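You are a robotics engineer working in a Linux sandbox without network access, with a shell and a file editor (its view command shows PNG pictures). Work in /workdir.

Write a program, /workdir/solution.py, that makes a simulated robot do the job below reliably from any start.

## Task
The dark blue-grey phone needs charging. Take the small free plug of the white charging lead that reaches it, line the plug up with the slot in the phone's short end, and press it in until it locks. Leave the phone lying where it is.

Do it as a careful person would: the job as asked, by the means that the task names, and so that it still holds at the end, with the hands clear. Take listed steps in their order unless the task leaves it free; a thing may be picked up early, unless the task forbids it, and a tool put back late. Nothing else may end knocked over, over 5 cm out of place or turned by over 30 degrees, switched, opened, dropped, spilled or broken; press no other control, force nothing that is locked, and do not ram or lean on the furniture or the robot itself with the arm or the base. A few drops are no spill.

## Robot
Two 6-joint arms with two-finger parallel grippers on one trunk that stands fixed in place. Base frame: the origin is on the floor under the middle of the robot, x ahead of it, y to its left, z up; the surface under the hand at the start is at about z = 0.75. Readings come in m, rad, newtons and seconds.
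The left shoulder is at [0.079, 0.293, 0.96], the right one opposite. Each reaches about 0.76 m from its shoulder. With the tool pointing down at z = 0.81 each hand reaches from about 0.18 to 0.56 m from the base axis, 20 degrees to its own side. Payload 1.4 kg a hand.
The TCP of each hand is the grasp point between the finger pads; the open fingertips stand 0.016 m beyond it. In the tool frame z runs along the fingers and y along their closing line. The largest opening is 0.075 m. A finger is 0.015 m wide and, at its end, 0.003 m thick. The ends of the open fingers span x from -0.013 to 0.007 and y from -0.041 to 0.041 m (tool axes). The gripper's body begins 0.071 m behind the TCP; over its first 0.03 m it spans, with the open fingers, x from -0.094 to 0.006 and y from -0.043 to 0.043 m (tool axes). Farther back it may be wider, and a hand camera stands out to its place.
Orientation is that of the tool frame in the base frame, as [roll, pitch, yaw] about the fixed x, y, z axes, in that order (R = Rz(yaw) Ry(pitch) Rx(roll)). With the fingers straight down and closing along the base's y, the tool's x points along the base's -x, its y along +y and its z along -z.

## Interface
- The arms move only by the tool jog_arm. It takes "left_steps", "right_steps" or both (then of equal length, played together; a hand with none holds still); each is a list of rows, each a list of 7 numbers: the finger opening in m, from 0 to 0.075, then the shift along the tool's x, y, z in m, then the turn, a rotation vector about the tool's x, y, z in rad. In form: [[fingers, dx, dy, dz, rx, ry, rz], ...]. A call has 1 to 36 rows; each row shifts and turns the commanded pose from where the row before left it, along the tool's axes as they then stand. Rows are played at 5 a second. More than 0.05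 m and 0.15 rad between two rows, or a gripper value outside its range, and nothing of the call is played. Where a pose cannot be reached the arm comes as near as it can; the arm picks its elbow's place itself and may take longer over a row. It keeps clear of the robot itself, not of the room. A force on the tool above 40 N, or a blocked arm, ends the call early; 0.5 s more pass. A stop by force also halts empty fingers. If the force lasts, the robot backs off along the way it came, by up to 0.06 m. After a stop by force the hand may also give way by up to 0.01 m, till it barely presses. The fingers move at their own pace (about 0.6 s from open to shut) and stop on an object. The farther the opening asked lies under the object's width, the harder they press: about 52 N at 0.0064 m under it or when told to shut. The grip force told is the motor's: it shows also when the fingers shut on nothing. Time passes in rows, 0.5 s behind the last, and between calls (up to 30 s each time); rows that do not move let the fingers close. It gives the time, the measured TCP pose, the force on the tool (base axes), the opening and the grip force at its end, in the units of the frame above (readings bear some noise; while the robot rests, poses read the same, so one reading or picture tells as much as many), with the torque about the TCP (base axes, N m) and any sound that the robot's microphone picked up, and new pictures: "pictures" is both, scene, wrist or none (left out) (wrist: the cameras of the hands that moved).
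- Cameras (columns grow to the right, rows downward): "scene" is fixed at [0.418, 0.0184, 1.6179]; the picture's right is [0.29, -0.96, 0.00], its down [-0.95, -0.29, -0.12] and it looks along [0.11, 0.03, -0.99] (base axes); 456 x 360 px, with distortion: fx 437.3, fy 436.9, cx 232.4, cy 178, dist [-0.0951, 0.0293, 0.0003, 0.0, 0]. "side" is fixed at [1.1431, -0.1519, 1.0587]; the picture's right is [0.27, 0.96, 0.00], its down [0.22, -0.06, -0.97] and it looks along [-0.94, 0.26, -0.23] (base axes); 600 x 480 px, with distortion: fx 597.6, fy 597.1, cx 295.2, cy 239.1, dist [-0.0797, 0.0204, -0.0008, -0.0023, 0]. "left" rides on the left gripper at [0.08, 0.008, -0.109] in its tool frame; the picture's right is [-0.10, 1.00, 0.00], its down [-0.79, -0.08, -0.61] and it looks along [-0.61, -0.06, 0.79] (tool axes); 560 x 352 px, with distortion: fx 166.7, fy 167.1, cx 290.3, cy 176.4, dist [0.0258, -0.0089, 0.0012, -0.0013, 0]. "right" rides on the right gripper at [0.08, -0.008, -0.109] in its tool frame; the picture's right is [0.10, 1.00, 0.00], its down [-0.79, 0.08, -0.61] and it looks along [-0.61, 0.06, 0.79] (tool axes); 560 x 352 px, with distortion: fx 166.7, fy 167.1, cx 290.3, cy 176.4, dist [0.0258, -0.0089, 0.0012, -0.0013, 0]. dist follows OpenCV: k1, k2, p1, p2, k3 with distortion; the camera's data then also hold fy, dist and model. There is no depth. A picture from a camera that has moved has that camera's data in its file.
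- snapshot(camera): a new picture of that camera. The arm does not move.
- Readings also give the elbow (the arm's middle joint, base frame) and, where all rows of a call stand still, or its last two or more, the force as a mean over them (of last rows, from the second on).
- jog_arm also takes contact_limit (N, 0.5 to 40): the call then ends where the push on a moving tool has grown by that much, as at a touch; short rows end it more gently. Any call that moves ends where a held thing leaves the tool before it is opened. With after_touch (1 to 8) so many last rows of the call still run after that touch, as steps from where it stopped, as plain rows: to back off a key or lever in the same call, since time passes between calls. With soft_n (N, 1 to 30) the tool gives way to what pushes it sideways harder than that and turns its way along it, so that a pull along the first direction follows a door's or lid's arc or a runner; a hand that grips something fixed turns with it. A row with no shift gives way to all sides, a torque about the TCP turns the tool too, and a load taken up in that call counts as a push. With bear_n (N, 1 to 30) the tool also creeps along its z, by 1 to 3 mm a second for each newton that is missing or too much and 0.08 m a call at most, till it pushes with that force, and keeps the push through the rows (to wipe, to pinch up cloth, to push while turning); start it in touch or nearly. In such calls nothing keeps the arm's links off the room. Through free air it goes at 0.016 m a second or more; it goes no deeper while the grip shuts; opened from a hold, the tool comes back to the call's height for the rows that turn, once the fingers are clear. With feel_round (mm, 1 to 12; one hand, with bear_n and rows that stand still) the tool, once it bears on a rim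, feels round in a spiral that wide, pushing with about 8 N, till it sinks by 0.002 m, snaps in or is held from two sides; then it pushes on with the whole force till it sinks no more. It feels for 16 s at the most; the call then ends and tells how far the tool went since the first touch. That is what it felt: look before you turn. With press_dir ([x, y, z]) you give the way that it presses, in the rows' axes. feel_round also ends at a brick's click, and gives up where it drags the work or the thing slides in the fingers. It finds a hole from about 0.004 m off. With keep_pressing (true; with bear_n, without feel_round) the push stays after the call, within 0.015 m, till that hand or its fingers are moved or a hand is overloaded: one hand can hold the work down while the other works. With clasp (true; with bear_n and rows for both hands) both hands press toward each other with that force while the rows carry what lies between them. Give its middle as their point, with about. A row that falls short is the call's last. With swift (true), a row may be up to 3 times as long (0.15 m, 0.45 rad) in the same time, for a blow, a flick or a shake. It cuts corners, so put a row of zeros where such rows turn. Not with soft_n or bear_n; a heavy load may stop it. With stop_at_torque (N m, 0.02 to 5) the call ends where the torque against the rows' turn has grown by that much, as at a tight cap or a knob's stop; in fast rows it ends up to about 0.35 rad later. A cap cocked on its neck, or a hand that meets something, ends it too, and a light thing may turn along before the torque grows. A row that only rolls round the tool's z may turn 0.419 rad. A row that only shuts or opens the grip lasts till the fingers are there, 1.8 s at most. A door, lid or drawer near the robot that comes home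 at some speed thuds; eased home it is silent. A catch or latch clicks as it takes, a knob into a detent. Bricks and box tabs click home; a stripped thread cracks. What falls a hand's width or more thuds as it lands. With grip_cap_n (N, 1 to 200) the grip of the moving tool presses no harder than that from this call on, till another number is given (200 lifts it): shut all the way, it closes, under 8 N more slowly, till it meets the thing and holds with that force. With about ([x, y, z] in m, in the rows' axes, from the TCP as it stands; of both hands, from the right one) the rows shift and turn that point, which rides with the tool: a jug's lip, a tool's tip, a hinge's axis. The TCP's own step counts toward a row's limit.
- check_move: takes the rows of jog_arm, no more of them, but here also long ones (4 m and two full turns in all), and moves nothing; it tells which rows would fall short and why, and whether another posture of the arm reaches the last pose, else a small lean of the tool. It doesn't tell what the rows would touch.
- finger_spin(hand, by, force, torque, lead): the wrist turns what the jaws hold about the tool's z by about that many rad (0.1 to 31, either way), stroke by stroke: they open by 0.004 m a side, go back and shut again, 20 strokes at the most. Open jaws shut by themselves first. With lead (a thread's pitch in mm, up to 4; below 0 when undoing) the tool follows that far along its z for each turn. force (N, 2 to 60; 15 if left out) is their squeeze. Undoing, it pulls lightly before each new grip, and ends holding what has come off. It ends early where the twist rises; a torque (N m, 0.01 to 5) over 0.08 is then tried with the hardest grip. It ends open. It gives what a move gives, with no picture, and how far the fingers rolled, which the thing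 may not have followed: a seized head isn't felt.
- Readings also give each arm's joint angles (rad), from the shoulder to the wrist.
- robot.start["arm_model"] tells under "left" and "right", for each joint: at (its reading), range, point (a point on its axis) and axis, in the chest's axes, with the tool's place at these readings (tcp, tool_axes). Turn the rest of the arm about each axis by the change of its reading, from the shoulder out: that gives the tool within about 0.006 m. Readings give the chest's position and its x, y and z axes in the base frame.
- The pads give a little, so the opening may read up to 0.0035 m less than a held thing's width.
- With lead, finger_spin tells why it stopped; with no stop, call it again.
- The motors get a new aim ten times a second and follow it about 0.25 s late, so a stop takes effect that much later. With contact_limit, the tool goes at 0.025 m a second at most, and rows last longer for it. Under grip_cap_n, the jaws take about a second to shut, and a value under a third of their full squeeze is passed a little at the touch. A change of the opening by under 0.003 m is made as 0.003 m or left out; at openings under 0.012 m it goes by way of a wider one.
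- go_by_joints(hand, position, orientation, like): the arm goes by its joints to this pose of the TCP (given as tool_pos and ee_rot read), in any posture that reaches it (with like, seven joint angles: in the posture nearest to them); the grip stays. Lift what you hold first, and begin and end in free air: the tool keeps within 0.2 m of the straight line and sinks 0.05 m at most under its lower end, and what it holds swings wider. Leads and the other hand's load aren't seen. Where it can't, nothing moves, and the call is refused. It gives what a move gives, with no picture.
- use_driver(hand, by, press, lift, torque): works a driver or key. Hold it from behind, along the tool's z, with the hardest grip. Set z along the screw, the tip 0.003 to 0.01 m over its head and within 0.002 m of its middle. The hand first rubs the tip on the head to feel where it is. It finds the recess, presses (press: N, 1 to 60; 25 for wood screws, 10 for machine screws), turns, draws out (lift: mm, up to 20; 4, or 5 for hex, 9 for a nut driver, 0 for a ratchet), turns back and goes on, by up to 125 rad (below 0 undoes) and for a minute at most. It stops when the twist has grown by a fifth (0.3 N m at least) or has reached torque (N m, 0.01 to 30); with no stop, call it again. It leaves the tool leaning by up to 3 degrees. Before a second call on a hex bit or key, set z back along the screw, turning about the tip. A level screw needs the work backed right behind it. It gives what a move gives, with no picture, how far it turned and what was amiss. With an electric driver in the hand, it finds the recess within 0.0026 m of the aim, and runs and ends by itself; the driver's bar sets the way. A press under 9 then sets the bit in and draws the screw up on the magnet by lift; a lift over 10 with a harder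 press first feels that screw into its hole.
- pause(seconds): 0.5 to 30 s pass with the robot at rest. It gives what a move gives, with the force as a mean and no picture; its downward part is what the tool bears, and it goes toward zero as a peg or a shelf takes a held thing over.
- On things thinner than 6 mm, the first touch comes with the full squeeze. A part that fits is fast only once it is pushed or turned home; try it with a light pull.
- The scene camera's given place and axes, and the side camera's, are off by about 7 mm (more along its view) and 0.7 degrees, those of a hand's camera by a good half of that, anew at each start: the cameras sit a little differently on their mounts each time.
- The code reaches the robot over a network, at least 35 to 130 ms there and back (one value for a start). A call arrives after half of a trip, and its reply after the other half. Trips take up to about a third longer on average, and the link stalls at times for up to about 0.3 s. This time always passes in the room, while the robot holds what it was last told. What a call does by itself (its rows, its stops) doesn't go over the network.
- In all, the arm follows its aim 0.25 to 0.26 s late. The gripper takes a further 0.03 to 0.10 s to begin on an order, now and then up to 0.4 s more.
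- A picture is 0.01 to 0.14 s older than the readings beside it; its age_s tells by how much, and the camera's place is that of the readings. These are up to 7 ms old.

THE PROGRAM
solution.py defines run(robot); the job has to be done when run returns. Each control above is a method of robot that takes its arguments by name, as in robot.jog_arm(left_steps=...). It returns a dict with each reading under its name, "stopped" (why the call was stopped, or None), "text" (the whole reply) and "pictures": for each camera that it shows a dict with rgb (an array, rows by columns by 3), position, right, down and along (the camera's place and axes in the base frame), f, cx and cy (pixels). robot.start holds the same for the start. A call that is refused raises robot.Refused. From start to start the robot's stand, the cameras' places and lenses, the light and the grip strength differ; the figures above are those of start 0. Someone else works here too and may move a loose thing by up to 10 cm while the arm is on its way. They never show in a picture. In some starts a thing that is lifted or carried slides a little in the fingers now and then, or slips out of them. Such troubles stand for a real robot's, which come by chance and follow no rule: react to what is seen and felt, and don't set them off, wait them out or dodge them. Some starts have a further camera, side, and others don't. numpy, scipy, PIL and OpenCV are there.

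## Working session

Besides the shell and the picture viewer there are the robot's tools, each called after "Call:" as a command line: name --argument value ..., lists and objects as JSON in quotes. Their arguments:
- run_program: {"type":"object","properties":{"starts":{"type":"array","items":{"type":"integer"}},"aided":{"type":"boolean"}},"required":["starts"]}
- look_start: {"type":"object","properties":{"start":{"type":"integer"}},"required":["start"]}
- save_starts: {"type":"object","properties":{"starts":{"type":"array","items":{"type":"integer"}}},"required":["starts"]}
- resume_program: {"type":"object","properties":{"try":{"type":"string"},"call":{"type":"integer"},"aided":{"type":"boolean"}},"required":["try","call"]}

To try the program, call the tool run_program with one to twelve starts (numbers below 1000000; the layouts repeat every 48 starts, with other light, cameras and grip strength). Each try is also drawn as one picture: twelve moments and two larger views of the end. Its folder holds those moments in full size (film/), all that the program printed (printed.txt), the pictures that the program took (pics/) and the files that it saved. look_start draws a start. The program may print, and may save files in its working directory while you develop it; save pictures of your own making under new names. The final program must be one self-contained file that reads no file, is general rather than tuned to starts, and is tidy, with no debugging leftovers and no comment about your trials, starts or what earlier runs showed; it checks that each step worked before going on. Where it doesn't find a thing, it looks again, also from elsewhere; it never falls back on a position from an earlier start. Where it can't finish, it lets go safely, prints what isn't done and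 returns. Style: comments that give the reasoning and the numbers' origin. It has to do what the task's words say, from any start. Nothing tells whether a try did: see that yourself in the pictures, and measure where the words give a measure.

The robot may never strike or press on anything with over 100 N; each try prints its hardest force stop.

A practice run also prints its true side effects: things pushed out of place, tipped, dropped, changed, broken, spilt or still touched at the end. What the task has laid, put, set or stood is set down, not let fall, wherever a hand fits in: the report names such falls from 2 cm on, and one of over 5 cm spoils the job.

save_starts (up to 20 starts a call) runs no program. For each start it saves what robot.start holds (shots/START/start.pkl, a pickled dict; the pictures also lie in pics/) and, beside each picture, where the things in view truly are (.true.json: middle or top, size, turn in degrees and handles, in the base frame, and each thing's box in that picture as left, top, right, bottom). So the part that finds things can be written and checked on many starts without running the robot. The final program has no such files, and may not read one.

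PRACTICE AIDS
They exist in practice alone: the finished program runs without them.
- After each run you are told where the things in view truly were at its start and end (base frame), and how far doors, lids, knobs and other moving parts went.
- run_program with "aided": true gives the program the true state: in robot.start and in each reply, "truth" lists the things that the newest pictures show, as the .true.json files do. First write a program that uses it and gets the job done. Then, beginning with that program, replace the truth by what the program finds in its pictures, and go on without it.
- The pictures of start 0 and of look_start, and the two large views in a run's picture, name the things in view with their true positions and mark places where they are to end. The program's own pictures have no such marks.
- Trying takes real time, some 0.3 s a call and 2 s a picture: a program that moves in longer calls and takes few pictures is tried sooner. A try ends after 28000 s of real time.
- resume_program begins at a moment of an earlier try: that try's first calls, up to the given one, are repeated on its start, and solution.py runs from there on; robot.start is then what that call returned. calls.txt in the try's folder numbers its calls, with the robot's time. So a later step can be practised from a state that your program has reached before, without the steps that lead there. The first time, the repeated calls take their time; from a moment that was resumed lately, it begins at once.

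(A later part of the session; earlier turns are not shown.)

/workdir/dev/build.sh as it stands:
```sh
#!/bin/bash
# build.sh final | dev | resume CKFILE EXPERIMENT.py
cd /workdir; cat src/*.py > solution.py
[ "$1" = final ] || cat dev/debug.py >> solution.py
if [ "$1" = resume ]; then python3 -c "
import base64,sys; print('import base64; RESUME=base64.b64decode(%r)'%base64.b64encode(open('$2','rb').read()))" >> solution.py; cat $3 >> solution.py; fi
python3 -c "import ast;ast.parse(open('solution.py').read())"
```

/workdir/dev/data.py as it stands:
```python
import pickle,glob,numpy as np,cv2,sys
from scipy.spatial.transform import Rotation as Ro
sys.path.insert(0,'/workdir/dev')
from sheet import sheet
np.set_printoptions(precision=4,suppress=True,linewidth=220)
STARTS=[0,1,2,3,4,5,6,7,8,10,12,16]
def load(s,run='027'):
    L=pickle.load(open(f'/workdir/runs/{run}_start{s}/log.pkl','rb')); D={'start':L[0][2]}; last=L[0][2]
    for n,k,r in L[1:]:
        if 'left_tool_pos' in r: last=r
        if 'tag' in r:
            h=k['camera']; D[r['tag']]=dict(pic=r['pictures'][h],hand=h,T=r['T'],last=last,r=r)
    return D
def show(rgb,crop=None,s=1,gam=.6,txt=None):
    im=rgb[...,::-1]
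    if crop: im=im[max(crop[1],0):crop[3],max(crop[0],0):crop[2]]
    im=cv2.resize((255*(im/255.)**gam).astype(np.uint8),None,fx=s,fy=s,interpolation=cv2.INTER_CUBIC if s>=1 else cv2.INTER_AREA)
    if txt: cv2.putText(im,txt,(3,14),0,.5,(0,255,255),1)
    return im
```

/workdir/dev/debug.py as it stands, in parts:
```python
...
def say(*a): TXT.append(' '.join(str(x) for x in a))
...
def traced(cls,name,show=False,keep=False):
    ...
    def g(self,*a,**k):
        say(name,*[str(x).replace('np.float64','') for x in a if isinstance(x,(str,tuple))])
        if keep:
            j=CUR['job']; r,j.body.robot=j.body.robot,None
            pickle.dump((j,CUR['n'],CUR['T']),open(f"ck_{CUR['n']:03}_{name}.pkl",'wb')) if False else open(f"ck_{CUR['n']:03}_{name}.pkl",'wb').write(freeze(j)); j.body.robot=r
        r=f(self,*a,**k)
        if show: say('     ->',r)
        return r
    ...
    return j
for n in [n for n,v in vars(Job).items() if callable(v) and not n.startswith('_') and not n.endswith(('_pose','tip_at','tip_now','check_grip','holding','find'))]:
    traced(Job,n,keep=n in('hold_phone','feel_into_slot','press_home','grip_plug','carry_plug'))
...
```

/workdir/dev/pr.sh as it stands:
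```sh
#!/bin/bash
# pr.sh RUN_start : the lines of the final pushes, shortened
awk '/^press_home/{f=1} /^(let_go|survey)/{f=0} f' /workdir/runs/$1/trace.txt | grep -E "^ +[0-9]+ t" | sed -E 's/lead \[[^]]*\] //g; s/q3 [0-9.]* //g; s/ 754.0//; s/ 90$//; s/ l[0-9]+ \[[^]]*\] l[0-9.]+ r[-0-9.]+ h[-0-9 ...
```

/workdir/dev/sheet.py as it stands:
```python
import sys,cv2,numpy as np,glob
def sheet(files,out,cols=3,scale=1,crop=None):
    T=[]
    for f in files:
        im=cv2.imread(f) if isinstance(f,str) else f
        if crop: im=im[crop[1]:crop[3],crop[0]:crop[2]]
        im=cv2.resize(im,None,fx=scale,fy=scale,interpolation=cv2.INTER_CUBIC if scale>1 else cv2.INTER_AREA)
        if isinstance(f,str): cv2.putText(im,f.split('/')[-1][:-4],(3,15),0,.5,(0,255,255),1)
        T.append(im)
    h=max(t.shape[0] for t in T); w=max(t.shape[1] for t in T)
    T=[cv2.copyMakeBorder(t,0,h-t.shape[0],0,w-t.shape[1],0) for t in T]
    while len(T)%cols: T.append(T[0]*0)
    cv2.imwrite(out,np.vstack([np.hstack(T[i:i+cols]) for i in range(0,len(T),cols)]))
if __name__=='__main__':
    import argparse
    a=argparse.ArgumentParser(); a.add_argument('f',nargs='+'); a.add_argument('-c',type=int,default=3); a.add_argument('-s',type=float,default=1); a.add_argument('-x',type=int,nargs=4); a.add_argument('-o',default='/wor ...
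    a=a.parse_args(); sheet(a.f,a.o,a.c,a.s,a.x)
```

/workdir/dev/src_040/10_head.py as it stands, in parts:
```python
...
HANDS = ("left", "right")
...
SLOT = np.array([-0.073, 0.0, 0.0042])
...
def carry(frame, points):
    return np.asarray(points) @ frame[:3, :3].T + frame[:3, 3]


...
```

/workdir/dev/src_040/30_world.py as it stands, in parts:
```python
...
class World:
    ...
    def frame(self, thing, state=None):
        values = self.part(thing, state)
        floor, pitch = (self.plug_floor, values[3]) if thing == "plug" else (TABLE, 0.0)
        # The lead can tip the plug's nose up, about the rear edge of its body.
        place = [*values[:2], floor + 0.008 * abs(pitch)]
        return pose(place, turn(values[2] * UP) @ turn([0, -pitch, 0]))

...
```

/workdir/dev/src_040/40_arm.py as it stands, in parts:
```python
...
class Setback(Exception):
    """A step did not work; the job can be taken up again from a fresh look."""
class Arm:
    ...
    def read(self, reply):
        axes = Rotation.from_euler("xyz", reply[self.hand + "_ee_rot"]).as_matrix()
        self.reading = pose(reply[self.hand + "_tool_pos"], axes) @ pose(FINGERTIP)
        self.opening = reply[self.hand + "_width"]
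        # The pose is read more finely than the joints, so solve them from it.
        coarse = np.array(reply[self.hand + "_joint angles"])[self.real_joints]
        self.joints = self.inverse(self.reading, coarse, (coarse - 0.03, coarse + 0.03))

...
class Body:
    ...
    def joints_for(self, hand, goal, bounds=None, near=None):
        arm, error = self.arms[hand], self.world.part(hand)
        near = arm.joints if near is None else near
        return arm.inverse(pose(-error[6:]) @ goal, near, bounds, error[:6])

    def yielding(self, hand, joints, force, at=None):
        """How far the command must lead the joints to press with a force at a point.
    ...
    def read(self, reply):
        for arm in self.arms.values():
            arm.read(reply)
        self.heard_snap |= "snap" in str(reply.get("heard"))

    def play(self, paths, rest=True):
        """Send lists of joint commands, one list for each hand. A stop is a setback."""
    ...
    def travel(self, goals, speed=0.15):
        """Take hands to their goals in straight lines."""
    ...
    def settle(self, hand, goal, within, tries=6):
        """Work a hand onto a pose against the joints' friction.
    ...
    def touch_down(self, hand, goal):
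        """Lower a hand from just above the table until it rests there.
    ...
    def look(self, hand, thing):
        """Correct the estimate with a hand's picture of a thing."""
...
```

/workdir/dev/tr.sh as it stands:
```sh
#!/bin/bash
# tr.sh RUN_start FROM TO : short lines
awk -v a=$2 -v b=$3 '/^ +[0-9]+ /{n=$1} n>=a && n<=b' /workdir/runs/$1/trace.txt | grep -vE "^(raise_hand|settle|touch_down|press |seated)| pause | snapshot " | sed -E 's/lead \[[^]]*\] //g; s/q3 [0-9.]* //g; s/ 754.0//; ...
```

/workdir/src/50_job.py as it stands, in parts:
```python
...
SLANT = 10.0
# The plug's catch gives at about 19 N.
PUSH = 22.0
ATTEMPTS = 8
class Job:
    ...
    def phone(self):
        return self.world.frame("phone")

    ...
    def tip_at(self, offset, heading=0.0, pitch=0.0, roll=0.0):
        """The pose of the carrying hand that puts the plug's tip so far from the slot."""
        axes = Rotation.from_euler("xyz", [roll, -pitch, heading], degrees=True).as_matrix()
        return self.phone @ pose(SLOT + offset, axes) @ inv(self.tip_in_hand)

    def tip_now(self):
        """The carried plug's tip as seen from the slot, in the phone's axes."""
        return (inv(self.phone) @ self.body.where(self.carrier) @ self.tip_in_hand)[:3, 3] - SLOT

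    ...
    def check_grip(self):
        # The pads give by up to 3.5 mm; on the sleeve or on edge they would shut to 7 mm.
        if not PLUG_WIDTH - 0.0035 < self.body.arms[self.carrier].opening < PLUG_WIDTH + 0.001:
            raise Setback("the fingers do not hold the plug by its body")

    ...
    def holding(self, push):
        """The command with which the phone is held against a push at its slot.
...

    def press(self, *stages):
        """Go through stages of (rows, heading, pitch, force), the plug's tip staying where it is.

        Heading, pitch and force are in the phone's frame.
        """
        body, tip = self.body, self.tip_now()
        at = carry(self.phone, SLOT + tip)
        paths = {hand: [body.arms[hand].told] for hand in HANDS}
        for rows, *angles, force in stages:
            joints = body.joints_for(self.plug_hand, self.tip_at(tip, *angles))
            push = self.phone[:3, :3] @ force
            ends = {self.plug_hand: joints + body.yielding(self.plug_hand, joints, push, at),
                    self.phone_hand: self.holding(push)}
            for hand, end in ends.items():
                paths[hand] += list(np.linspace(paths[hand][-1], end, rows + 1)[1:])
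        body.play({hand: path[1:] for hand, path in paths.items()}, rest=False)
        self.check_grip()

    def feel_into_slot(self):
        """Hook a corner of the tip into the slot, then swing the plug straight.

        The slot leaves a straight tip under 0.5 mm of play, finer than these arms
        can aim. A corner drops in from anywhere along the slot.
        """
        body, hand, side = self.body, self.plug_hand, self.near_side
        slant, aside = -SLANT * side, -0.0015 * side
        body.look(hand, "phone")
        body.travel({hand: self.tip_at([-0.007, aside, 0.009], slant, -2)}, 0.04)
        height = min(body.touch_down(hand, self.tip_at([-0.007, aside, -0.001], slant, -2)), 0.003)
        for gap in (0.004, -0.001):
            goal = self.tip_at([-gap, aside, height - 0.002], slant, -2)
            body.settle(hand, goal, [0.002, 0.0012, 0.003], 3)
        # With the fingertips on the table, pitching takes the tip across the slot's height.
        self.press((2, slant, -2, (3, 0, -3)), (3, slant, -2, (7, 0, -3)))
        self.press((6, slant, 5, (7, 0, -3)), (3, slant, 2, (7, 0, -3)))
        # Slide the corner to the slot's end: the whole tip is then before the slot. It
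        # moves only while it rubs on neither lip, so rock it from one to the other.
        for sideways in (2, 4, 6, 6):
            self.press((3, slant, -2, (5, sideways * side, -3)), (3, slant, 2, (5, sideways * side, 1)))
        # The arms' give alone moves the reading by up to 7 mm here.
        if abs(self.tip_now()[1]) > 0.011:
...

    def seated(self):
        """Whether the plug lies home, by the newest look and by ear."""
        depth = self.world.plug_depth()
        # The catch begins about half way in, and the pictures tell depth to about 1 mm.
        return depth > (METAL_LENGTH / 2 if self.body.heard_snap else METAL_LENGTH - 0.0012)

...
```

```bash
cd /workdir; dev/tr.sh 043_start8 35 60 200 | sed -E 's/ L F\[[^]]*\]//; s/ w10.8//'
```

```text
   35 t54 r1 [-95.8 0.0 1.6] l42.1 r-0.2 h-10.6 d19 F[-1.7 -2.6 4.9] tip [-1.8 -3.9 1.0] T tip [-0.9 -7.4 -0.2] y-12 p0 ph [479.0 12.0] 0 90 z0-7/9
   36 t55 r1 [-95.9 0.2 1.7] l42.0 r-0.2 h-10.7 d21 F[2.8 -3.2 4.6] tip [-1.8 -3.7 1.0] T tip [-0.9 -7.4 -0.2] y-12 p0 ph [479.0 12.0] 0 90 z0-7/9
   37 t57 r5 [-94.2 0.8 2.2] l41.9 r-0.0 h-9.5 d30 F[-5.2 -7.2 1.2] tip [-0.1 -2.8 1.5] T tip [-1.8 -6.1 -0.2] y-11 p0 ph [479.0 13.0] 0 90 z0-7/9
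   38 t59 r9 [-93.4 0.9 2.0] l47.0 r-0.0 h-10.1 d30 F[-0.4 -9.1 3.0] tip [0.3 -2.8 3.2] T tip [-0.9 -3.8 1.2] y-12 p5 ph [480.0 13.0 755.0] 1 89 z0-9/10
   39 t61 r8 [-93.1 2.8 1.7] l44.8 r-0.4 h-10.0 d32 F[-3.4 -5.2 -0.1] tip [0.8 -0.8 2.1] T tip [-0.8 -4.1 0.7] y-11 p3 ph [479.0 13.0 755.0] 0 90 z0-8/9
   40 t63 r8 [-93.0 5.8 1.9] l44.7 r0.1 h-10.0 d42 F[2.1 -3.5 0.8] tip [0.8 2.1 2.3] T tip [0.2 -2.1 0.4] y-11 p2 ph [479.0 13.0 755.0] 0 90 z0-8/9
   41 t66 r8 [-93.1 8.8 1.5] l44.9 r0.4 h-9.9 d56 F[0.6 -4.3 0.9] tip [0.8 5.2 1.9] T tip [0.2 -1.1 0.7] y-11 p3 ph [479.0 13.0 755.0] 0 90 z0-8/9
   42 t68 r8 [-93.5 9.1 1.4] l44.7 r-0.1 h-7.3 d57 F[-1.5 -5.0 0.8] tip [0.5 6.4 1.7] T tip [0.3 -0.6 0.4] y-9 p2 ph [479.0 13.0] 0 90 z0-7/9
   43 t70 r8 [-93.2 7.1 1.6] l45.0 r-0.5 h-4.3 d50 F[-2.8 -4.4 2.7] tip [0.9 5.6 2.0] T tip [0.4 -0.7 0.4] y-6 p2 ph [479.0 13.0] 0 90 z0-7/9
   44 t72 r8 [-92.4 5.3 2.4] l44.8 r-1.1 h-2.1 d50 F[0.6 -5.2 0.2] tip [1.8 4.6 2.8] T tip [0.5 -1.2 0.1] y-4 p1 ph [479.0 13.0] 0 90 z0-7/9
   45 t74 r8 [-90.9 3.6 2.8] l44.9 r-1.1 h-0.0 d56 F[-1.1 -8.7 0.9] tip [3.3 3.7 3.2] T tip [1.5 -0.3 0.1] y-1 p1 ph [479.0 13.0] 0 90 z1-7/9
press_home
   46 t76 r4 [-89.3 2.8 3.3] l45.0 r-1.0 h0.2 d65 F[-2.2 -10.0 0.9] tip [4.8 2.9 3.8] T tip [1.5 -0.3 0.1] y-1 p1 ph [479.0 13.0] 0 90 z1-7/9
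   47 t80 r16 [-88.3 3.4 3.8] l44.8 r-0.1 h-0.6 d77 F[3.6 -12.5 0.2] tip [5.9 3.2 4.2] T tip [2.5 -0.6 0.1] y-2 p1 ph [479.0 13.0] 0 90 z1-7/9
   48 t83 r16 [-86.9 3.7 3.8] l44.9 r0.2 h-0.5 d87 F[3.9 -14.9 1.5] tip [7.2 3.5 4.3] T tip [3.5 -0.6 0.1] y-2 p1 ph [479.0 13.0] 0 90 z1-7/9
   49 t87 r16 [-83.3 4.0 4.0] l45.2 r-0.2 h-0.3 d97 F[6.1 -17.3 0.2] tip [10.8 3.9 4.6] T tip [6.5 -0.6 0.1] y-2 p1 ph [479.0 13.0] 0 90 z1-7/9 heard: snap
   50 t90 r10 [-87.3 1.5 2.3] l44.3 r-0.4 h-0.4 d5 F[-3.8 -1.7 1.1] tip [6.9 1.4 2.5] T tip [6.5 -0.3 -0.2] y-1 p0 ph [479.0 13.0] 0 90 z1-7/9
```

```bash
cd /workdir; python3 - <<'E'
p='src/50_job.py'; s=open(p).read()
a=s.index("    def press(self, *stages):"); b=s.index("    def seated")
s=s[:a]+'''    def press(self, *stages):
        """Go through stages of (rows, angles, force), the plug's tip staying where it is.

        The angles are the plug's heading, pitch and roll; they and the force are in
        the phone's frame.
        """
        body, tip = self.body, self.tip_now()
        at = carry(self.phone, SLOT + tip)
        paths = {hand: [body.arms[hand].told] for hand in HANDS}
        for rows, angles, force in stages:
            joints = body.joints_for(self.plug_hand, self.tip_at(tip, *angles))
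            push = self.phone[:3, :3] @ force
            ends = {self.plug_hand: joints + body.yielding(self.plug_hand, joints, push, at),
                    self.phone_hand: self.holding(push)}
            for hand, end in ends.items():
                paths[hand] += list(np.linspace(paths[hand][-1], end, rows + 1)[1:])
        body.play({hand: path[1:] for hand, path in paths.items()}, rest=False)
        self.check_grip()

    def rock(self, rows, middle, swing, force):
        """Rock the plug once round a direction, by so many degrees, under a steady force."""
        quarters = np.array([(1, 0, 1), (0, -1, 0), (-1, 0, -1), (0, 1, 0)])
        self.press(*[(rows, middle + quarter * swing, force) for quarter in quarters])

    def feel_into_slot(self):
        """Hook a corner of the tip into the slot, then swing the plug straight.

        The slot leaves a straight tip under 0.5 mm of play, finer than these arms
        can aim. A corner drops in from anywhere along the slot.
        """
        body, hand, side = self.body, self.plug_hand, self.near_side
        slant, aside = -SLANT * side, -0.0015 * side
        body.look(hand, "phone")
        body.travel({hand: self.tip_at([-0.007, aside, 0.009], slant, -2)}, 0.04)
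        height = min(body.touch_down(hand, self.tip_at([-0.007, aside, -0.001], slant, -2)), 0.003)
        for gap in (0.004, -0.001):
            goal = self.tip_at([-gap, aside, height - 0.002], slant, -2)
            body.settle(hand, goal, [0.002, 0.0012, 0.003], 3)
        # With the fingertips on the table, pitching takes the tip across the slot's height.
        self.press((2, (slant, -2), (3, 0, -3)), (3, (slant, -2), (7, 0, -3)))
        self.press((6, (slant, 5), (7, 0, -3)), (3, (slant, 2), (7, 0, -3)))
        # Slide the corner to the slot's end, which brings the whole tip before the slot,
        # and straighten by stages. Rocking frees the tip wherever it binds on the lips.
        for share, push, sideways in ((1, 5, 2), (1, 5, 4), (1, 5, 6), (0.7, 5, 6),
                                      (0.4, 5, 5), (0.2, 7, 4), (0, 10, 2)):
            self.rock(2, (share * slant, 0, 0), (0, 2, 4), (push, sideways * side, -0.7))
            # The arms' give alone moves the reading by up to 8 mm here.
            if abs(self.tip_now()[1]) > 0.013:
                raise Setback("the plug slid past the slot")

    def press_home(self):
        """Push harder and harder until the plug snaps in.

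        It wedges half way unless it is straight to about a degree, which is finer than
        it can be aimed. So it is rocked through all directions near straight, and goes
        deeper each time it passes the right one. The push tips it down by 2 degrees.
        """
        self.body.heard_snap = False
        self.press((4, (0, 2), (12, 0, 0)))
        for push, heading, nod in ((14, 0, 3), (16, 0, 3), (18, 0, 4), (PUSH, 0, 5),
                                   (PUSH, 2, 5), (PUSH, -2, 5), (PUSH, 0, 5)):
            self.rock(4, (heading, 2, 0), (1, nod, 1.5), (push, 0, 0))
            if self.body.heard_snap:
                break
        self.press((3, (0, 2), (push, 0, 0)), (8, (0, 2), (0, 0, 0)))

'''+s[b:]
s=s.replace('''# The plug's catch gives at about 19 N.
PUSH = 22.0''','''# The plug's catch gives at about 16 N. From 21 N on, an outstretched arm yields so
# far that the robot takes it for blocked.
PUSH = 19.0''')
open(p,'w').write(s)
p='dev/debug.py'; s=open(p).read()
s=s.replace("'check_grip','holding','find'","'check_grip','holding','find','rock'")
s=s.replace('''say(name,*[str(x).replace('np.float64','') for x in a if isinstance(x,(str,tuple))])''','''say(name,*[str(x).replace('np.float64','').replace('array','') for x in a[-1:] if isinstance(x,(str,tuple))])''')
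open(p,'w').write(s)
E
dev/build.sh dev
```

```text
(no output)
```

Call:
run_program --starts '[13,14,15,17,33,35,41,46]' --aided true

```text
start 13: the program ran to its end; ended at 161 s after 101 calls; force stops 0; side effects: none; picture: runs/044_start13/film.png
truly, at the start (base frame, m): phone lead plug middle [0.54, 0.08, 0.753], turned -90.0 degrees; phone middle [0.48, 0.013, 0.754], turned 180.0 degrees; storage box lid middle [0.637, 0.366, 0.827], turned to 182.3 degrees (shut 0.0, open 182.0); ink pad middle [0.484, -0.448, 0.757], turned -94.0 degrees
truly, at the end (base frame, m): phone lead plug middle [0.48, -0.069, 0.754], turned 1.0 degrees; phone middle [0.478, 0.014, 0.754], turned -178.0 degrees; ink pad middle [0.484, -0.448, 0.757], turned -94.0 degrees; storage box lid middle [0.637, 0.366, 0.827], turned to 182.3 degrees (shut 0.0, open 182.0); ink pad lid middle [0.56, -0.453, 0.753], turned to 179.5 degrees (shut 0.0, open 180.0); storage box middle [0.628, 0.511, 0.798], turned -87.0 degrees; rubber stamp middle [0.7, -0.43, 0.789], turned -82.0 degrees
truly, parts that move: storage box lid turns from 0 (shut) to 182 (open) degrees: 182.3 at the start, 182.3 to 182.3 on the way, 182.3 at the end; ink pad lid turns from 0 (shut) to 180 (open) degrees: 179.5 at the start, 179.5 to 179.5 on the way, 179.5 at the end
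Setback: the plug slid past the slot
Plugged in.

start 14: the program ran to its end; ended at 126 s after 74 calls; force stops 0; side effects: none; picture: runs/044_start14/film.png
truly, at the start (base frame, m): phone lead plug middle [0.59, 0.08, 0.753], turned -90.0 degrees; phone middle [0.53, 0.013, 0.754], turned 180.0 degrees; ink pad middle [0.534, -0.448, 0.757], turned -94.0 degrees
truly, at the end (base frame, m): phone lead plug middle [0.527, -0.067, 0.754], turned 1.0 degrees; phone middle [0.526, 0.016, 0.754], turned -179.0 degrees; ink pad middle [0.534, -0.448, 0.757], turned -94.0 degrees; storage box lid middle [0.687, 0.366, 0.827], turned to 182.3 degrees (shut 0.0, open 182.0); ink pad lid middle [0.61, -0.453, 0.753], turned to 179.5 degrees (shut 0.0, open 180.0); storage box middle [0.678, 0.511, 0.798], turned -87.0 degrees
truly, parts that move: storage box lid turns from 0 (shut) to 182 (open) degrees: 182.3 at the start, 182.3 to 182.3 on the way, 182.3 at the end; ink pad lid turns from 0 (shut) to 180 (open) degrees: 179.5 at the start, 179.5 to 179.5 on the way, 179.5 at the end
Plugged in.

start 15: the program ran to its end; ended at 156 s after 90 calls; force stops 0; side effects: none; picture: runs/044_start15/film.png
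truly, at the start (base frame, m): phone lead plug middle [0.64, 0.13, 0.753], turned -90.0 degrees; phone middle [0.58, 0.063, 0.754], turned -180.0 degrees; ink pad middle [0.584, -0.397, 0.757], turned -94.0 degrees
truly, at the end (base frame, m): phone lead plug middle [0.58, -0.016, 0.754], turned 2.0 degrees; phone middle [0.576, 0.067, 0.754], turned -178.0 degrees; ink pad middle [0.584, -0.397, 0.757], turned -94.0 degrees; ink pad lid middle [0.66, -0.403, 0.753], turned to 179.5 degrees (shut 0.0, open 180.0); storage box lid middle [0.737, 0.416, 0.827], turned to 182.3 degrees (shut 0.0, open 182.0)
truly, parts that move: ink pad lid turns from 0 (shut) to 180 (open) degrees: 179.5 at the start, 179.5 to 179.5 on the way, 179.5 at the end; storage box lid turns from 0 (shut) to 182 (open) degrees: 182.3 at the start, 182.3 to 182.3 on the way, 182.3 at the end
Plugged in.

start 17: the program ran to its end; ended at 219 s after 134 calls; force stops 0; side effects: none; picture: runs/044_start17/film.png
truly, at the start (base frame, m): phone lead plug middle [0.64, 0.08, 0.753], turned -90.0 degrees; phone middle [0.58, 0.013, 0.754], turned 180.0 degrees
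truly, at the end (base frame, m): phone lead plug middle [0.584, -0.067, 0.754], turned 2.0 degrees; phone middle [0.581, 0.016, 0.754], turned -178.0 degrees; ink pad middle [0.584, -0.448, 0.757], turned -94.0 degrees; ink pad lid middle [0.66, -0.453, 0.753], turned to 179.5 degrees (shut 0.0, open 180.0); storage box lid middle [0.737, 0.366, 0.827], turned to 182.3 degrees (shut 0.0, open 182.0)
truly, parts that move: ink pad lid turns from 0 (shut) to 180 (open) degrees: 179.5 at the start, 179.5 to 179.5 on the way, 179.5 at the end; storage box lid turns from 0 (shut) to 182 (open) degrees: 182.3 at the start, 182.3 to 182.3 on the way, 182.3 at the end
Setback: the plug slid past the slot
Setback: stopped in row 16 (right hand): the arm was blocked (hand on something outside); the commanded pose is now the measured one
Plugged in.

start 33: the program ran to its end; ended at 132 s after 74 calls; force stops 0; side effects: none; picture: runs/044_start33/film.png
truly, at the start (base frame, m): phone lead plug middle [0.59, 0.08, 0.753], turned -90.0 degrees; phone middle [0.53, 0.013, 0.754], turned 180.0 degrees; storage box lid middle [0.687, 0.366, 0.827], turned to 182.3 degrees (shut 0.0, open 182.0)
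truly, at the end (base frame, m): phone lead plug middle [0.528, -0.066, 0.754], turned 0.0 degrees; phone middle [0.527, 0.017, 0.754], turned -179.0 degrees; ink pad middle [0.534, -0.448, 0.757], turned -94.0 degrees; ink pad lid middle [0.61, -0.453, 0.753], turned to 179.5 degrees (shut 0.0, open 180.0); storage box lid middle [0.687, 0.366, 0.827], turned to 182.3 degrees (shut 0.0, open 182.0); storage box middle [0.678, 0.511, 0.798], turned -87.0 degrees
truly, parts that move: storage box lid turns from 0 (shut) to 182 (open) degrees: 182.3 at the start, 182.3 to 182.3 on the way, 182.3 at the end; ink pad lid turns from 0 (shut) to 180 (open) degrees: 179.5 at the start, 179.5 to 179.5 on the way, 179.5 at the end
Setback: the right camera does not show the plug where it was
Setback: the right camera does not show the plug where it was
Plugged in.

start 35: the program ran to its end; ended at 125 s after 77 calls; force stops 0; side effects: none; picture: runs/044_start35/film.png
truly, at the start (base frame, m): phone lead plug middle [0.59, 0.08, 0.753], turned -90.0 degrees; phone middle [0.53, 0.013, 0.754], turned 180.0 degrees; memo note middle [0.558, 0.693, 0.75], its own corners [[0.538, 0.643, 0.75], [0.608, 0.674, 0.75], [0.577, 0.743, 0.75], [0.507, 0.713, 0.75]], 100% lying open; gel pen middle [0.589, 0.708, 0.755], turned 113.0 degrees; ink pad middle [0.534, -0.448, 0.757], turned -94.0 degrees; blue marker middle [0.632, 0.665, 0.755], turned -84.0 degrees; storage box middle [0.678, 0.511, 0.798], turned -87.0 degrees; medium pink clip jaw middle [0.604, 0.735, 0.756], turned to -0.0 degrees (shut 0.0, open 36.0); memo note middle [0.546, 0.795, 0.75], its own corners [[0.578, 0.752, 0.75], [0.59, 0.827, 0.75], [0.515, 0.839, 0.75],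 [0.503, 0.764, 0.75]], 100% lying open; memo note middle [0.646, 0.68, 0.75], its own corners [[0.685, 0.716, 0.75], [0.609, 0.719, 0.75], [0.607, 0.643, 0.75], [0.683, 0.64, 0.75]], 100% lying open; pen cap middle [0.58, 0.785, 0.755], turned 83.0 degrees; memo note middle [0.593, 0.767, 0.751], its own corners [[0.629, 0.808, 0.75], [0.553, 0.802, 0.751], [0.559, 0.727, 0.756], [0.634, 0.732, 0.75]], 100% lying open; storage box lid middle [0.687, 0.366, 0.827], turned to 182.3 degrees (shut 0.0, open 182.0); marker cap middle [0.671, 0.669, 0.756], turned -84.0 degrees; ink pad lid middle [0.61, -0.453, 0.753], turned to 179.5 degrees (shut 0.0, open 180.0); large green clip jaw middle [0.672, 0.69, 0.758], turned to -0.0 degrees (shut 0.0, open 36.0)
truly, at the end (base frame, m): phone lead plug middle [0.531, -0.068, 0.754], turned 0.0 degrees; phone middle [0.53, 0.015, 0.754], turned -179.0 degrees; ink pad middle [0.534, -0.448, 0.757], turned -94.0 degrees; ink pad lid middle [0.61, -0.453, 0.753], turned to 179.5 degrees (shut 0.0, open 180.0); storage box lid middle [0.687, 0.366, 0.827], turned to 182.3 degrees (shut 0.0, open 182.0); storage box middle [0.678, 0.511, 0.798], turned -87.0 degrees
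truly, parts that move: medium pink clip jaw turns from 0 (shut) to 36 (open) degrees: -0 at the start, -0 to -0 on the way, -0 at the end; storage box lid turns from 0 (shut) to 182 (open) degrees: 182.3 at the start, 182.3 to 182.3 on the way, 182.3 at the end; ink pad lid turns from 0 (shut) to 180 (open) degrees: 179.5 at the start, 179.5 to 179.5 on the way, 179.5 at the end; large green clip jaw turns from 0 (shut) to 36 (open) degrees: -0 at the start, -0 to -0 on the way, -0 at the end
Plugged in.

start 41: the program ran to its end; ended at 139 s after 77 calls; force stops 1, the hardest at 40 N; side effects: none; picture: runs/044_start41/film.png
truly, at the start (base frame, m): phone lead plug middle [0.59, 0.08, 0.753], turned -90.0 degrees; phone middle [0.53, 0.013, 0.754], turned 180.0 degrees; storage box lid middle [0.687, 0.366, 0.827], turned to 182.3 degrees (shut 0.0, open 182.0)
truly, at the end (base frame, m): phone lead plug middle [0.531, -0.067, 0.754], turned 0.0 degrees; phone middle [0.53, 0.016, 0.754], turned -179.0 degrees; ink pad middle [0.534, -0.448, 0.757], turned -94.0 degrees; ink pad lid middle [0.61, -0.453, 0.753], turned to 179.5 degrees (shut 0.0, open 180.0); storage box lid middle [0.687, 0.366, 0.827], turned to 182.3 degrees (shut 0.0, open 182.0); storage box middle [0.678, 0.511, 0.798], turned -87.0 degrees
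truly, parts that move: storage box lid turns from 0 (shut) to 182 (open) degrees: 182.3 at the start, 182.3 to 182.3 on the way, 182.3 at the end; ink pad lid turns from 0 (shut) to 180 (open) degrees: 179.5 at the start, 179.5 to 179.5 on the way, 179.5 at the end
Setback: stopped in row 7 (right hand): the force on the tool passed its limit at 40 N (the readings are from after the stop); the commanded pose is now the measured one
Plugged in.

start 46: the program ran to its end; ended at 127 s after 79 calls; force stops 0; side effects: none; picture: runs/044_start46/film.png
truly, at the start (base frame, m): phone lead plug middle [0.59, 0.08, 0.753], turned -90.0 degrees; phone middle [0.53, 0.013, 0.754], turned 180.0 degrees; ink pad middle [0.534, -0.448, 0.757], turned -94.0 degrees
truly, at the end (base frame, m): phone lead plug middle [0.529, -0.069, 0.754], turned 1.0 degrees; phone middle [0.527, 0.014, 0.754], turned -178.0 degrees; ink pad middle [0.534, -0.448, 0.757], turned -94.0 degrees; ink pad lid middle [0.61, -0.453, 0.753], turned to 179.5 degrees (shut 0.0, open 180.0); storage box lid middle [0.687, 0.366, 0.827], turned to 182.3 degrees (shut 0.0, open 182.0); storage box middle [0.678, 0.511, 0.798], turned -87.0 degrees
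truly, parts that move: ink pad lid turns from 0 (shut) to 180 (open) degrees: 179.5 at the start, 179.5 to 179.5 on the way, 179.5 at the end; storage box lid turns from 0 (shut) to 182 (open) degrees: 182.3 at the start, 182.3 to 182.3 on the way, 182.3 at the end
Plugged in.
```

```bash
cd /workdir; python3 dev/sum.py 044 -p
```

```text
044_start13 ('101', '161')  SNAP Setback: the plug slid past the slot / Plugged in. | low | stops
      36(-0.8 -8.1 0.4 y-11 p2) 37(-0.9 -7.8 2.8 y-10 p7) 38(-0.8 -2.9 1.2 y-10 p5) 39(-0.8 7.1 1.2 y-10 p5) 40(-0.8 29.1 2.2 y-10 p5) 79(-0.8 -7.0 -0.5 y-9 p-1) 80(0.1 -5.7 1.0 y-10 p4) 81(0.2 -5.0 0.1 y-9 p1) 82(0.3 -3.0 0.4 y-9 p2) 83(1.3 -1.3 0.4 y-10 p2) 84(0.3 -0.7 0.4 y-8 p2) 85(1.4 0.1 0.1 y-5 p1) 86(1.5 -0.3 0.1 y-3 p1) 87(1.5 0.2 0.1 y-1 p1) 88(2.5 0.5 0.1 y0 p1) 89(2.5 -0.8 0.7 y-1 p3) 90(2.5 -0.8 0.7 y-1 p3) 91(6.4 -0.6 1.0 y0 p4)SNAP 92(6.5 -0.6 0.4 y0 p2)
044_start14 ('74', '126') HO SNAP Plugged in. | low | stops
      52(-0.8 -2.1 -1.4 y-11 p-4) 53(0.2 -2.1 0.4 y-11 p2) 54(0.2 -1.1 -0.5 y-11 p-1) 55(1.2 -0.1 -0.5 y-11 p-1) 56(1.2 -0.1 -0.2 y-11 p0) 57(1.3 -0.6 -0.2 y-9 p0) 58(0.4 0.3 -0.2 y-6 p0) 59(0.5 -1.2 0.5 y-4 p-1) 60(1.5 0.7 0.5 y-1 p-1) 61(1.5 0.7 0.2 y-1 p-2) 62(2.5 -0.3 0.1 y-1 p1) 63(2.5 -0.8 -0.2 y-1 p0) 64(6.5 -0.4 0.1 y0 p1)SNAP 65(6.5 0.7 0.5 y-1 p-1)
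044_start15 ('90', '156') HO SNAP Plugged in. | low | stops
      68(-0.9 -3.0 -0.8 y-11 p-2) 69(0.1 -3.0 0.7 y-11 p3) 70(0.2 -1.0 0.1 y-11 p1) 71(0.3 -0.3 0.1 y-10 p1) 72(0.3 -1.3 0.1 y-10 p1) 73(0.4 -0.7 0.1 y-8 p1) 74(0.4 -0.9 0.1 y-5 p1) 75(0.5 -1.3 0.1 y-3 p1) 76(1.5 -0.8 -0.2 y-1 p0) 77(2.5 -0.5 0.1 y0 p1) 78(3.5 -0.8 0.7 y-1 p3) 79(2.5 -0.8 0.4 y-1 p2) 80(6.5 -0.6 0.7 y0 p3)SNAP 81(6.5 0.6 0.1 y-1 p1)
044_start17 ('134', '219') HO SNAP Setback: the plug slid past the slot / Setback: stopped in row 16 (right hand): the arm was blocked (hand on something outside); the commanded pose is now the measured one / Plugged in. | low ph0.73 | stops 119:16 (right hand): the arm was blocked (h
      62(-0.7 1.7 0.2 y-10 p-2) 63(-0.7 1.4 0.4 y-11 p2) 64(-0.8 6.1 -0.2 y-10 p0) 65(-0.8 19.1 -0.2 y-10 p0) 107(0.2 -2.3 -0.2 y-10 p0) 108(0.2 -1.3 1.0 y-10 p4) 109(0.3 -1.3 0.4 y-10 p2) 110(0.3 -1.3 0.4 y-10 p2) 111(0.3 -0.3 0.4 y-10 p2) 112(0.3 -0.7 0.4 y-8 p2) 113(0.4 0.1 0.1 y-5 p1) 114(1.5 -0.3 0.1 y-3 p1) 115(0.5 -0.7 0.1 y-1 p1) 116(1.5 -1.8 0.1 y-1 p1) 117(2.5 -0.8 0.7 y-1 p3) 118(3.5 -0.8 0.7 y-1 p3) 119(6.5 -0.6 0.4 y0 p2)SNAP
044_start33 ('74', '132')  SNAP Setback: the right camera does not show the plug where it was / Setback: the right camera does not show the plug where it was / Plugged in. | low pl0.09 pl0.09 pl0.17 pl0.06 | stops
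      51(-0.8 -6.9 0.1 y-10 p1) 52(-0.8 -6.8 3.5 y-10 p6) 53(0.2 -0.9 1.7 y-10 p3) 54(1.2 0.1 0.4 y-10 p2) 55(1.2 -0.1 -0.2 y-11 p0) 56(1.3 0.4 -0.5 y-9 p-1) 57(1.4 -0.0 -0.5 y-7 p-1) 58(0.5 0.8 -0.2 y-4 p0) 59(0.5 0.7 0.5 y-1 p-1) 60(1.5 -0.3 0.5 y-1 p-1) 61(2.5 0.0 0.1 y0 p1) 62(3.5 0.0 -0.2 y0 p0) 63(3.5 0.0 0.1 y0 p1) 64(6.5 0.0 -0.2 y0 p0)SNAP 65(5.5 -0.3 0.2 y-1 p-2)
044_start35 ('77', '125') HO SNAP Plugged in. | low | stops
      56(-0.8 -4.3 -1.1 y-10 p-3) 57(0.2 -3.3 0.1 y-10 p1) 58(0.2 -3.6 -0.5 y-11 p-1) 59(1.3 0.7 -0.2 y-10 p0) 60(1.2 -1.9 -0.5 y-10 p-1) 61(1.4 -1.0 -0.2 y-7 p0) 62(0.5 -0.2 -0.5 y-4 p-1) 63(0.5 -0.6 -0.2 y-2 p0) 64(0.5 0.0 0.5 y0 p-1) 65(2.5 0.2 0.5 y-1 p-1) 66(3.5 -1.0 0.1 y0 p1) 67(6.5 -0.7 0.1 y1 p1)SNAP 68(6.5 -1.0 -0.2 y0 p0)
044_start41 ('77', '139')  SNAP Setback: stopped in row 7 (right hand): the force on the tool passed its limit at 40 N (the readings are from after the stop); the commanded pose is now the measured one / Plugged in. | low | stops 12:7 (right hand): the force on the tool 
      55(-0.8 -6.9 -1.2 y-10 p0) 56(0.2 -6.9 0.7 y-10 p3) 57(1.2 -2.9 0.4 y-10 p2) 58(0.2 0.1 0.4 y-10 p2) 59(0.2 -0.9 0.4 y-10 p2) 60(0.3 -0.3 0.4 y-8 p2) 61(0.4 -0.4 0.4 y-5 p2) 62(0.5 -0.9 0.4 y-3 p2) 63(1.5 -1.0 0.1 y0 p1) 64(2.5 -1.0 0.1 y0 p1) 65(3.5 -1.0 0.7 y0 p3) 66(4.5 -1.0 0.4 y0 p2) 67(6.5 0.0 0.7 y0 p3)SNAP 68(5.5 -0.3 0.1 y-1 p1)
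044_start46 ('79', '127') HO SNAP Plugged in. | low | stops
      57(-0.8 -6.9 -1.1 y-10 p-3) 58(-0.9 -4.6 0.4 y-11 p2) 59(0.2 -1.6 -0.2 y-11 p0) 60(1.2 -0.9 -0.2 y-10 p0) 61(1.2 -0.9 -0.2 y-10 p0) 62(1.3 -0.3 -0.2 y-8 p0) 63(1.4 -0.4 -0.2 y-5 p0) 64(0.5 -0.9 -0.5 y-3 p-1) 65(0.5 -0.3 -0.5 y-1 p-1) 66(1.5 0.0 -0.5 y0 p-1) 67(2.5 -0.3 0.1 y-1 p1) 68(4.5 -0.3 0.1 y-1 p1) 69(5.5 -1.0 0.4 y0 p2)SNAP 70(6.5 0.0 -0.2 y0 p0)
```

```bash
cd /workdir; dev/tr.sh 044_start33 0 26 170 | sed -E 's/L\[[^]]*\]\[[^]]*\] //' | grep -v finger_out; echo; dev/tr.sh 044_start41 5 14 190; echo; dev/pr.sh 044_start17 200 | tail -4
```

```text
attempt
survey
park
    1 t2 L F[5.6 -2.4 2.8] r6 [340.2 -269.1 171.3] l25.5 r-0.3 h14.7 d1 F[0.8 1.3 0.2] w74.9 T tip [140.0 -76.5 -1.2] y-90 p0 ph [530.0 13.0] 0 90 z0-6/9
      fit phone_outline 0.95 0.95 depth -inf R[0.0 -0.0 0.0][0.0 0.0 0.0] ph [520.3 7.1] 89.4 plug [0.0 0.0][0.0 0.0]
      fit plug_outline 0.97 0.97 depth -inf R[0.0 -0.0 0.0][0.0 0.0 0.0] ph [520.1 7.1] 89.4 plug [578.2 72.9][-1.0 1.9]
hover_over_plug right
    3 t7 r13 [31.1 28.3 69.7] l27.7 r-0.4 h-90.2 d6 F[-8.5 -9.0 -0.5] w74.9 T tip [140.0 -76.5 -1.2] y-90 p0 ph [530.0 13.0] 0 90 z0-6/9
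      fit phone_outline 0.89 0.85 depth -inf R[-11.6 -8.1 10.3][-2.7 1.8 -1.7] ph [523.1 -5.6] 89.7 plug [580.9 60.2][-0.9 1.9]
      fit plug_outline 0.09 0.09 depth -inf R[-11.4 -8.3 10.3][-2.6 1.8 -1.6] ph [523.4 -5.8] 89.8 plug [581.2 60.0][-0.7 1.3]
      fit phone_outline 0.86 0.85 depth -inf R[-11.3 -7.2 10.0][-3.6 2.3 -2.4] ph [522.6 -6.9] 89.8 plug [580.3 58.9][-0.8 1.9]
      fit plug_outline 0.09 0.06 depth -inf R[-11.8 -7.2 10.1][-3.5 2.2 -2.4] ph [522.2 -6.8] 89.7 plug [579.8 59.0][-0.8 1.5]
let_go
attempt
survey
park
    8 t14 L F[-3.7 -0.6 -1.5] r12 [-267.3 181.6 171.9] l25.6 r-0.3 h-74.9 d4 F[3.2 1.0 -0.3] w74.9 T tip [140.0 -76.5 -1.2] y-90 p0 ph [530.0 13.0] 0 90 z0-6/9
      fit phone_outline 0.94 0.94 depth -inf R[0.0 -0.0 0.0][0.0 0.0 0.0] ph [520.0 -7.0] 89.6 plug [577.8 58.6][-1.0 1.9]
      fit plug_outline 0.97 0.97 depth -inf R[0.0 -0.0 0.0][0.0 0.0 0.0] ph [520.0 -7.0] 89.7 plug [577.7 58.7][-1.0 1.8]
hover_over_plug right
   10 t19 r13 [39.7 22.2 68.4] l27.6 r-0.4 h-90.4 d4 F[-10.4 -9.7 -0.8] w74.9 T tip [140.0 -76.5 -1.2] y-90 p0 ph [530.0 13.0] 0 90 z0-6/9
      fit phone_outline 0.89 0.88 depth -inf R[-13.6 -12.0 10.8][-3.3 2.7 -1.8] ph [520.4 -10.9] 89.9 plug [577.9 54.9][-0.8 1.8]
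      fit plug_outline 0.17 0.17 depth -inf R[-13.9 -11.8 10.9][-3.2 2.6 -1.8] ph [520.3 -10.4] 89.8 plug [577.5 55.2][-0.4 1.2]
      fit phone_outline 0.81 0.81 depth -inf R[-13.1 -11.1 10.5][-3.8 3.0 -2.2] ph [520.3 -11.3] 89.9 plug [577.7 54.5][-0.8 1.8]
      fit plug_outline 0.06 0.06 depth -inf R[-13.4 -11.1 10.5][-3.7 2.9 -2.2] ph [520.1 -11.3] 89.9 plug [577.3 54.5][-0.6 2.1]
let_go
attempt
survey
park
   15 t26 L F[1.6 -0.8 -0.4] r12 [-259.2 181.6 172.5] l24.9 r0.2 h-75.3 d3 F[5.2 1.5 2.2] w74.9 T tip [140.0 -76.5 -1.2] y-90 p0 ph [530.0 13.0] 0 90 z0-6/9
      fit phone_outline 0.94 0.94 depth -inf R[-0.0 0.0 0.0][-0.0 -0.0 -0.0] ph [518.8 -11.3] 90.1 plug [576.0 54.8][-0.7 1.8]
      fit plug_outline 0.97 0.97 depth -inf R[-0.0 0.0 0.0][-0.0 -0.0 -0.0] ph [518.8 -11.3] 90.1 plug [576.1 54.8][-0.6 1.9]
hover_over_plug right
   17 t31 r12 [42.2 16.0 71.6] l27.6 r-0.1 h-90.6 d7 F[-11.2 -10.1 -1.0] w74.9 T tip [140.0 -76.5 -1.2] y-90 p0 ph [530.0 13.0] 0 90 z0-6/9
      fit phone_outline 0.93 0.87 depth -inf R[-6.0 -17.9 -1.2][-2.4 -1.2 -0.9] ph [523.1 -6.7] 90.1 plug [580.5 59.5][-0.5 1.9]
      fit plug_outline 0.97 0.97 depth -inf R[-6.2 -17.9 -1.1][-2.2 -1.3 -0.7] ph [523.1 -6.3] 90.1 plug [580.5 59.8][-1.6 -0.1]
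   20 t35 r9 [65.4 -53.5 47.4] l44.2 r-0.0 h-91.6 d8 F[-5.1 -5.4 0.7] w36.1 T tip [140.0 -76.5 -1.2] y-90 p0 ph [530.0 13.0] 0 90 z0-6/9
      fit phone_outline 0.94 0.94 depth -inf R[-6.1 -19.0 -1.9][-2.1 -1.0 -0.7] ph [523.2 -5.9] 90.0 plug [580.7 60.2][-1.6 -0.2]
      fit plug_outline 0.96 0.96 depth -inf R[-6.3 -18.0 -1.9][-2.1 -1.0 -0.8] ph [523.0 -4.7] 90.0 plug [580.4 61.9][-1.1 -1.5]
     -> False
grip_plug right
   23 t40 r8 [66.8 -51.2 9.3] l42.8 r0.1 h-90.7 d11 F[-0.9 -1.1 0.1] w36.1 T tip [140.0 -76.5 -1.2] y-90 p0 ph [530.0 13.0] 0 90 z0-6/9
   24 t42 r4 [64.9 -49.2 0.4] l42.0 r-0.4 h-90.7 d6 F[3.0 2.0 1.3] w36.1 T tip [140.0 -76.5 -1.2] y-90 p0 ph [530.0 13.0] 0 90 z0-6/9
   25 t43 r4 [63.8 -49.1 5.9] l42.2 r-0.1 h-91.0 d12 F[5.9 5.6 -1.3] w36.1 T tip [140.0 -76.5 -1.2] y-90 p0 ph [530.0 13.0] 0 90 z0-6/9
   26 t45 r10 [66.6 -53.5 0.2] l43.1 r0.4 h-91.2 d15 F[-2.7 -1.2 1.8] w36.1 T tip [140.0 -76.5 -1.2] y-90 p0 ph [530.0 13.0] 0 90 z0-6/9

      fit finger_outline 1.00 1.00 depth -inf [1.2 -1.0 3.0 -0.4 0.5 -1.4]
      fit phone_outline 0.95 0.88 depth -inf L[0.0 -0.0 0.0][0.0 0.0 0.0] R[-2.5 -4.2 -1.9][0.6 -1.0 -3.5] ph [527.4 8.5] 89.5 plug [586.6 74.6][0.4 2.0]
      fit plug_outline 0.94 0.94 depth -inf L[0.0 -0.0 0.0][0.0 0.0 0.0] R[-2.4 -3.8 -1.8][0.7 -1.1 -3.4] ph [527.7 9.2] 89.5 plug [586.9 75.2][-0.4 -0.5]
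    6 t12 r10 [63.4 -54.4 43.8] l44.6 r0.6 h-89.4 d6 F[5.2 6.1 0.5] w36.0 T tip [140.0 -76.5 -1.2] y-90 p0 ph [530.0 13.0] 0 90 z0-6/9
      fit phone_outline 0.97 0.96 depth -inf L[-0.0 -0.0 -0.0][0.0 -0.0 0.0] R[-4.2 -2.6 -2.6][1.2 -0.6 -2.4] ph [527.2 9.2] 89.5 plug [586.5 75.2][-0.4 -0.5]
      fit plug_outline 0.91 0.91 depth -inf L[-0.0 -0.0 -0.0][0.0 -0.0 0.0] R[-4.7 -1.5 -2.5][1.3 -0.7 -2.4] ph [526.9 10.3] 89.5 plug [586.0 76.7][-0.4 -1.9]
     -> False
grip_plug right
    9 t16 r7 [65.5 -53.5 6.3] l43.2 r0.9 h-89.3 d4 F[-5.2 -4.4 1.9] w36.0 T tip [140.0 -76.5 -1.2] y-90 p0 ph [530.0 13.0] 0 90 z0-6/9
   10 t18 r4 [66.3 -53.6 8.6] l43.3 r1.0 h-89.2 d4 F[0.2 0.1 -0.5] w36.0 T tip [140.0 -76.5 -1.2] y-90 p0 ph [530.0 13.0] 0 90 z0-6/9
   11 t19 r4 [67.9 -55.7 15.0] l43.8 r1.6 h-89.1 d6 F[-1.4 -1.1 -1.1] w36.0 T tip [140.0 -76.5 -1.2] y-90 p0 ph [530.0 13.0] 0 90 z0-6/9
   12 t21 r10 [67.1 -54.3 1.4] l44.0 r1.2 h-89.3 d23 F[0.3 0.6 0.0] w36.0 T tip [140.0 -76.5 -1.2] y-90 p0 ph [530.0 13.0] 0 90 z0-6/9 STOP 7 (right hand): the force on the tool passed its l
let_go
   13 t23 r8 [67.9 -55.4 62.1] l44.5 r1.8 h-88.9 d5 F[1.9 1.6 -0.9] w36.0 T tip [140.0 -76.5 -1.2] y-90 p0 ph [530.0 13.0] 0 90 z0-6/9
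attempt
survey
park
   14 t27 L F[0.0 0.7 2.0] r15 [-281.0 186.2 172.0] l25.6 r0.4 h-74.6 d4 F[4.2 1.7 2.2] w36.0 T tip [140.0 -76.5 -1.2] y-90 p0 ph [530.0 13.0] 0 90 z0-6/9

  116 t181 L d68 F[-9.6 9.8 13.1] r4 [-80.4 0.4 3.2] l43.7 r-1.4 h0.0 d76 F[-8.1 -11.4 -1.6] w10.8 tip [12.3 0.5 4.2] T tip [1.5 -1.8 0.1] y-1 p1 ph [582.0 15.0] 1 90 z1-7/9
  117 t185 L d69 F[1.9 8.6 12.7] r16 [-78.0 0.3 2.8] l45.9 r-0.7 h-0.1 d85 F[-11.5 -12.5 0.3] w10.8 tip [14.5 0.3 4.6] T tip [2.5 -0.8 0.7] y-1 p3 ph [582.0 15.0 755.0] 1 90 z0-8/9
  118 t189 L d71 F[-4.9 10.9 12.5] r16 [-76.0 0.3 3.0] l45.9 r-0.6 h-0.4 d98 F[-7.3 -14.1 0.7] w10.8 tip [16.6 0.3 4.8] T tip [3.5 -0.8 0.7] y-1 p3 ph [582.0 15.0] 1 90 z0-7/9
  119 t193 L d78 F[-2.1 2.2 1.8] r16 [-80.7 -1.0 1.9] l44.1 r-1.3 h-0.4 d116 F[4.9 -0.4 0.2] w10.8 tip [12.0 -1.0 3.0] T tip [6.5 -0.6 0.4] y0 p2 ph [582.0 16.0] 1 90 z0-7/9 heard: snap STOP 16 (right
```

```bash
cd /workdir; cat dev/looks.py; python3 dev/looks.py 044_start33,5 044_start33,19
```

```text
# looks.py RUN_start,call ... : hand/scene pictures with the estimate after the fit drawn in
import sys; sys.path.insert(0,'/workdir/dev')
from data import *
for f in ('10_head','20_vision','30_world','40_arm'): exec(open(f'/workdir/src/{f}.py').read())
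T=[]
for a in sys.argv[1:]:
    run,c=a.split(','); c=int(c); L=pickle.load(open(f'/workdir/runs/{run}/log.pkl','rb')); n,k,r=L[c-1]; h=k['camera']; v=View(r['pictures'][h])
    T.append(show(v.lens['rgb'],(0,0,560,230) if h in HANDS else None,1.25,txt=a))
sheet(T,'/workdir/view/a.png',2)
```

View /workdir/view/a.png

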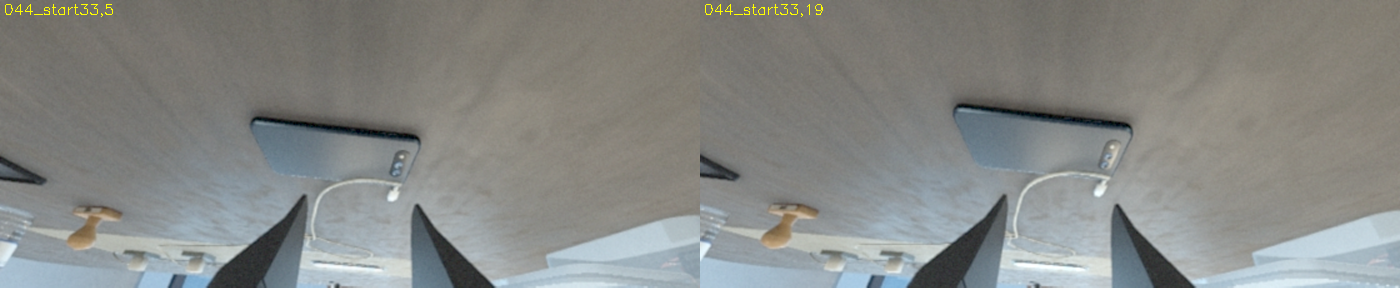

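```bash
cd /workdir; cat dev/data.py | head -60; python3 - <<'E'
import pickle
L=pickle.load(open('runs/044_start33/log.pkl','rb'))
print([(i+1,n) for i,(n,k,r) in enumerate(L[:24])]); print(L[4][2].keys())
E
```

```text
import pickle,glob,numpy as np,cv2,sys
from scipy.spatial.transform import Rotation as Ro
sys.path.insert(0,'/workdir/dev')
from sheet import sheet
np.set_printoptions(precision=4,suppress=True,linewidth=220)
STARTS=[0,1,2,3,4,5,6,7,8,10,12,16]
def load(s,run='027'):
    L=pickle.load(open(f'/workdir/runs/{run}_start{s}/log.pkl','rb')); D={'start':L[0][2]}; last=L[0][2]
    for n,k,r in L[1:]:
        if 'left_tool_pos' in r: last=r
        if 'tag' in r:
            h=k['camera']; D[r['tag']]=dict(pic=r['pictures'][h],hand=h,T=r['T'],last=last,r=r)
    return D
def show(rgb,crop=None,s=1,gam=.6,txt=None):
    im=rgb[...,::-1]
    if crop: im=im[max(crop[1],0):crop[3],max(crop[0],0):crop[2]]
    im=cv2.resize((255*(im/255.)**gam).astype(np.uint8),None,fx=s,fy=s,interpolation=cv2.INTER_CUBIC if s>=1 else cv2.INTER_AREA)
    if txt: cv2.putText(im,txt,(3,14),0,.5,(0,255,255),1)
    return im
[(1, 'jog_arm'), (2, 'snapshot'), (3, 'jog_arm'), (4, 'pause'), (5, 'snapshot'), (6, 'pause'), (7, 'snapshot'), (8, 'jog_arm'), (9, 'snapshot'), (10, 'jog_arm'), (11, 'pause'), (12, 'snapshot'), (13, 'pause'), (14, 'snapshot'), (15, 'jog_arm'), (16, 'snapshot'), (17, 'jog_arm'), (18, 'pause'), (19, 'snapshot'), (20, 'jog_arm'), (21, 'pause'), (22, 'snapshot'), (23, 'jog_arm'), (24, 'jog_arm')]
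dict_keys(['stopped', 'text', 'taken', 'truth', 'pictures', 'T', 'state'])
```

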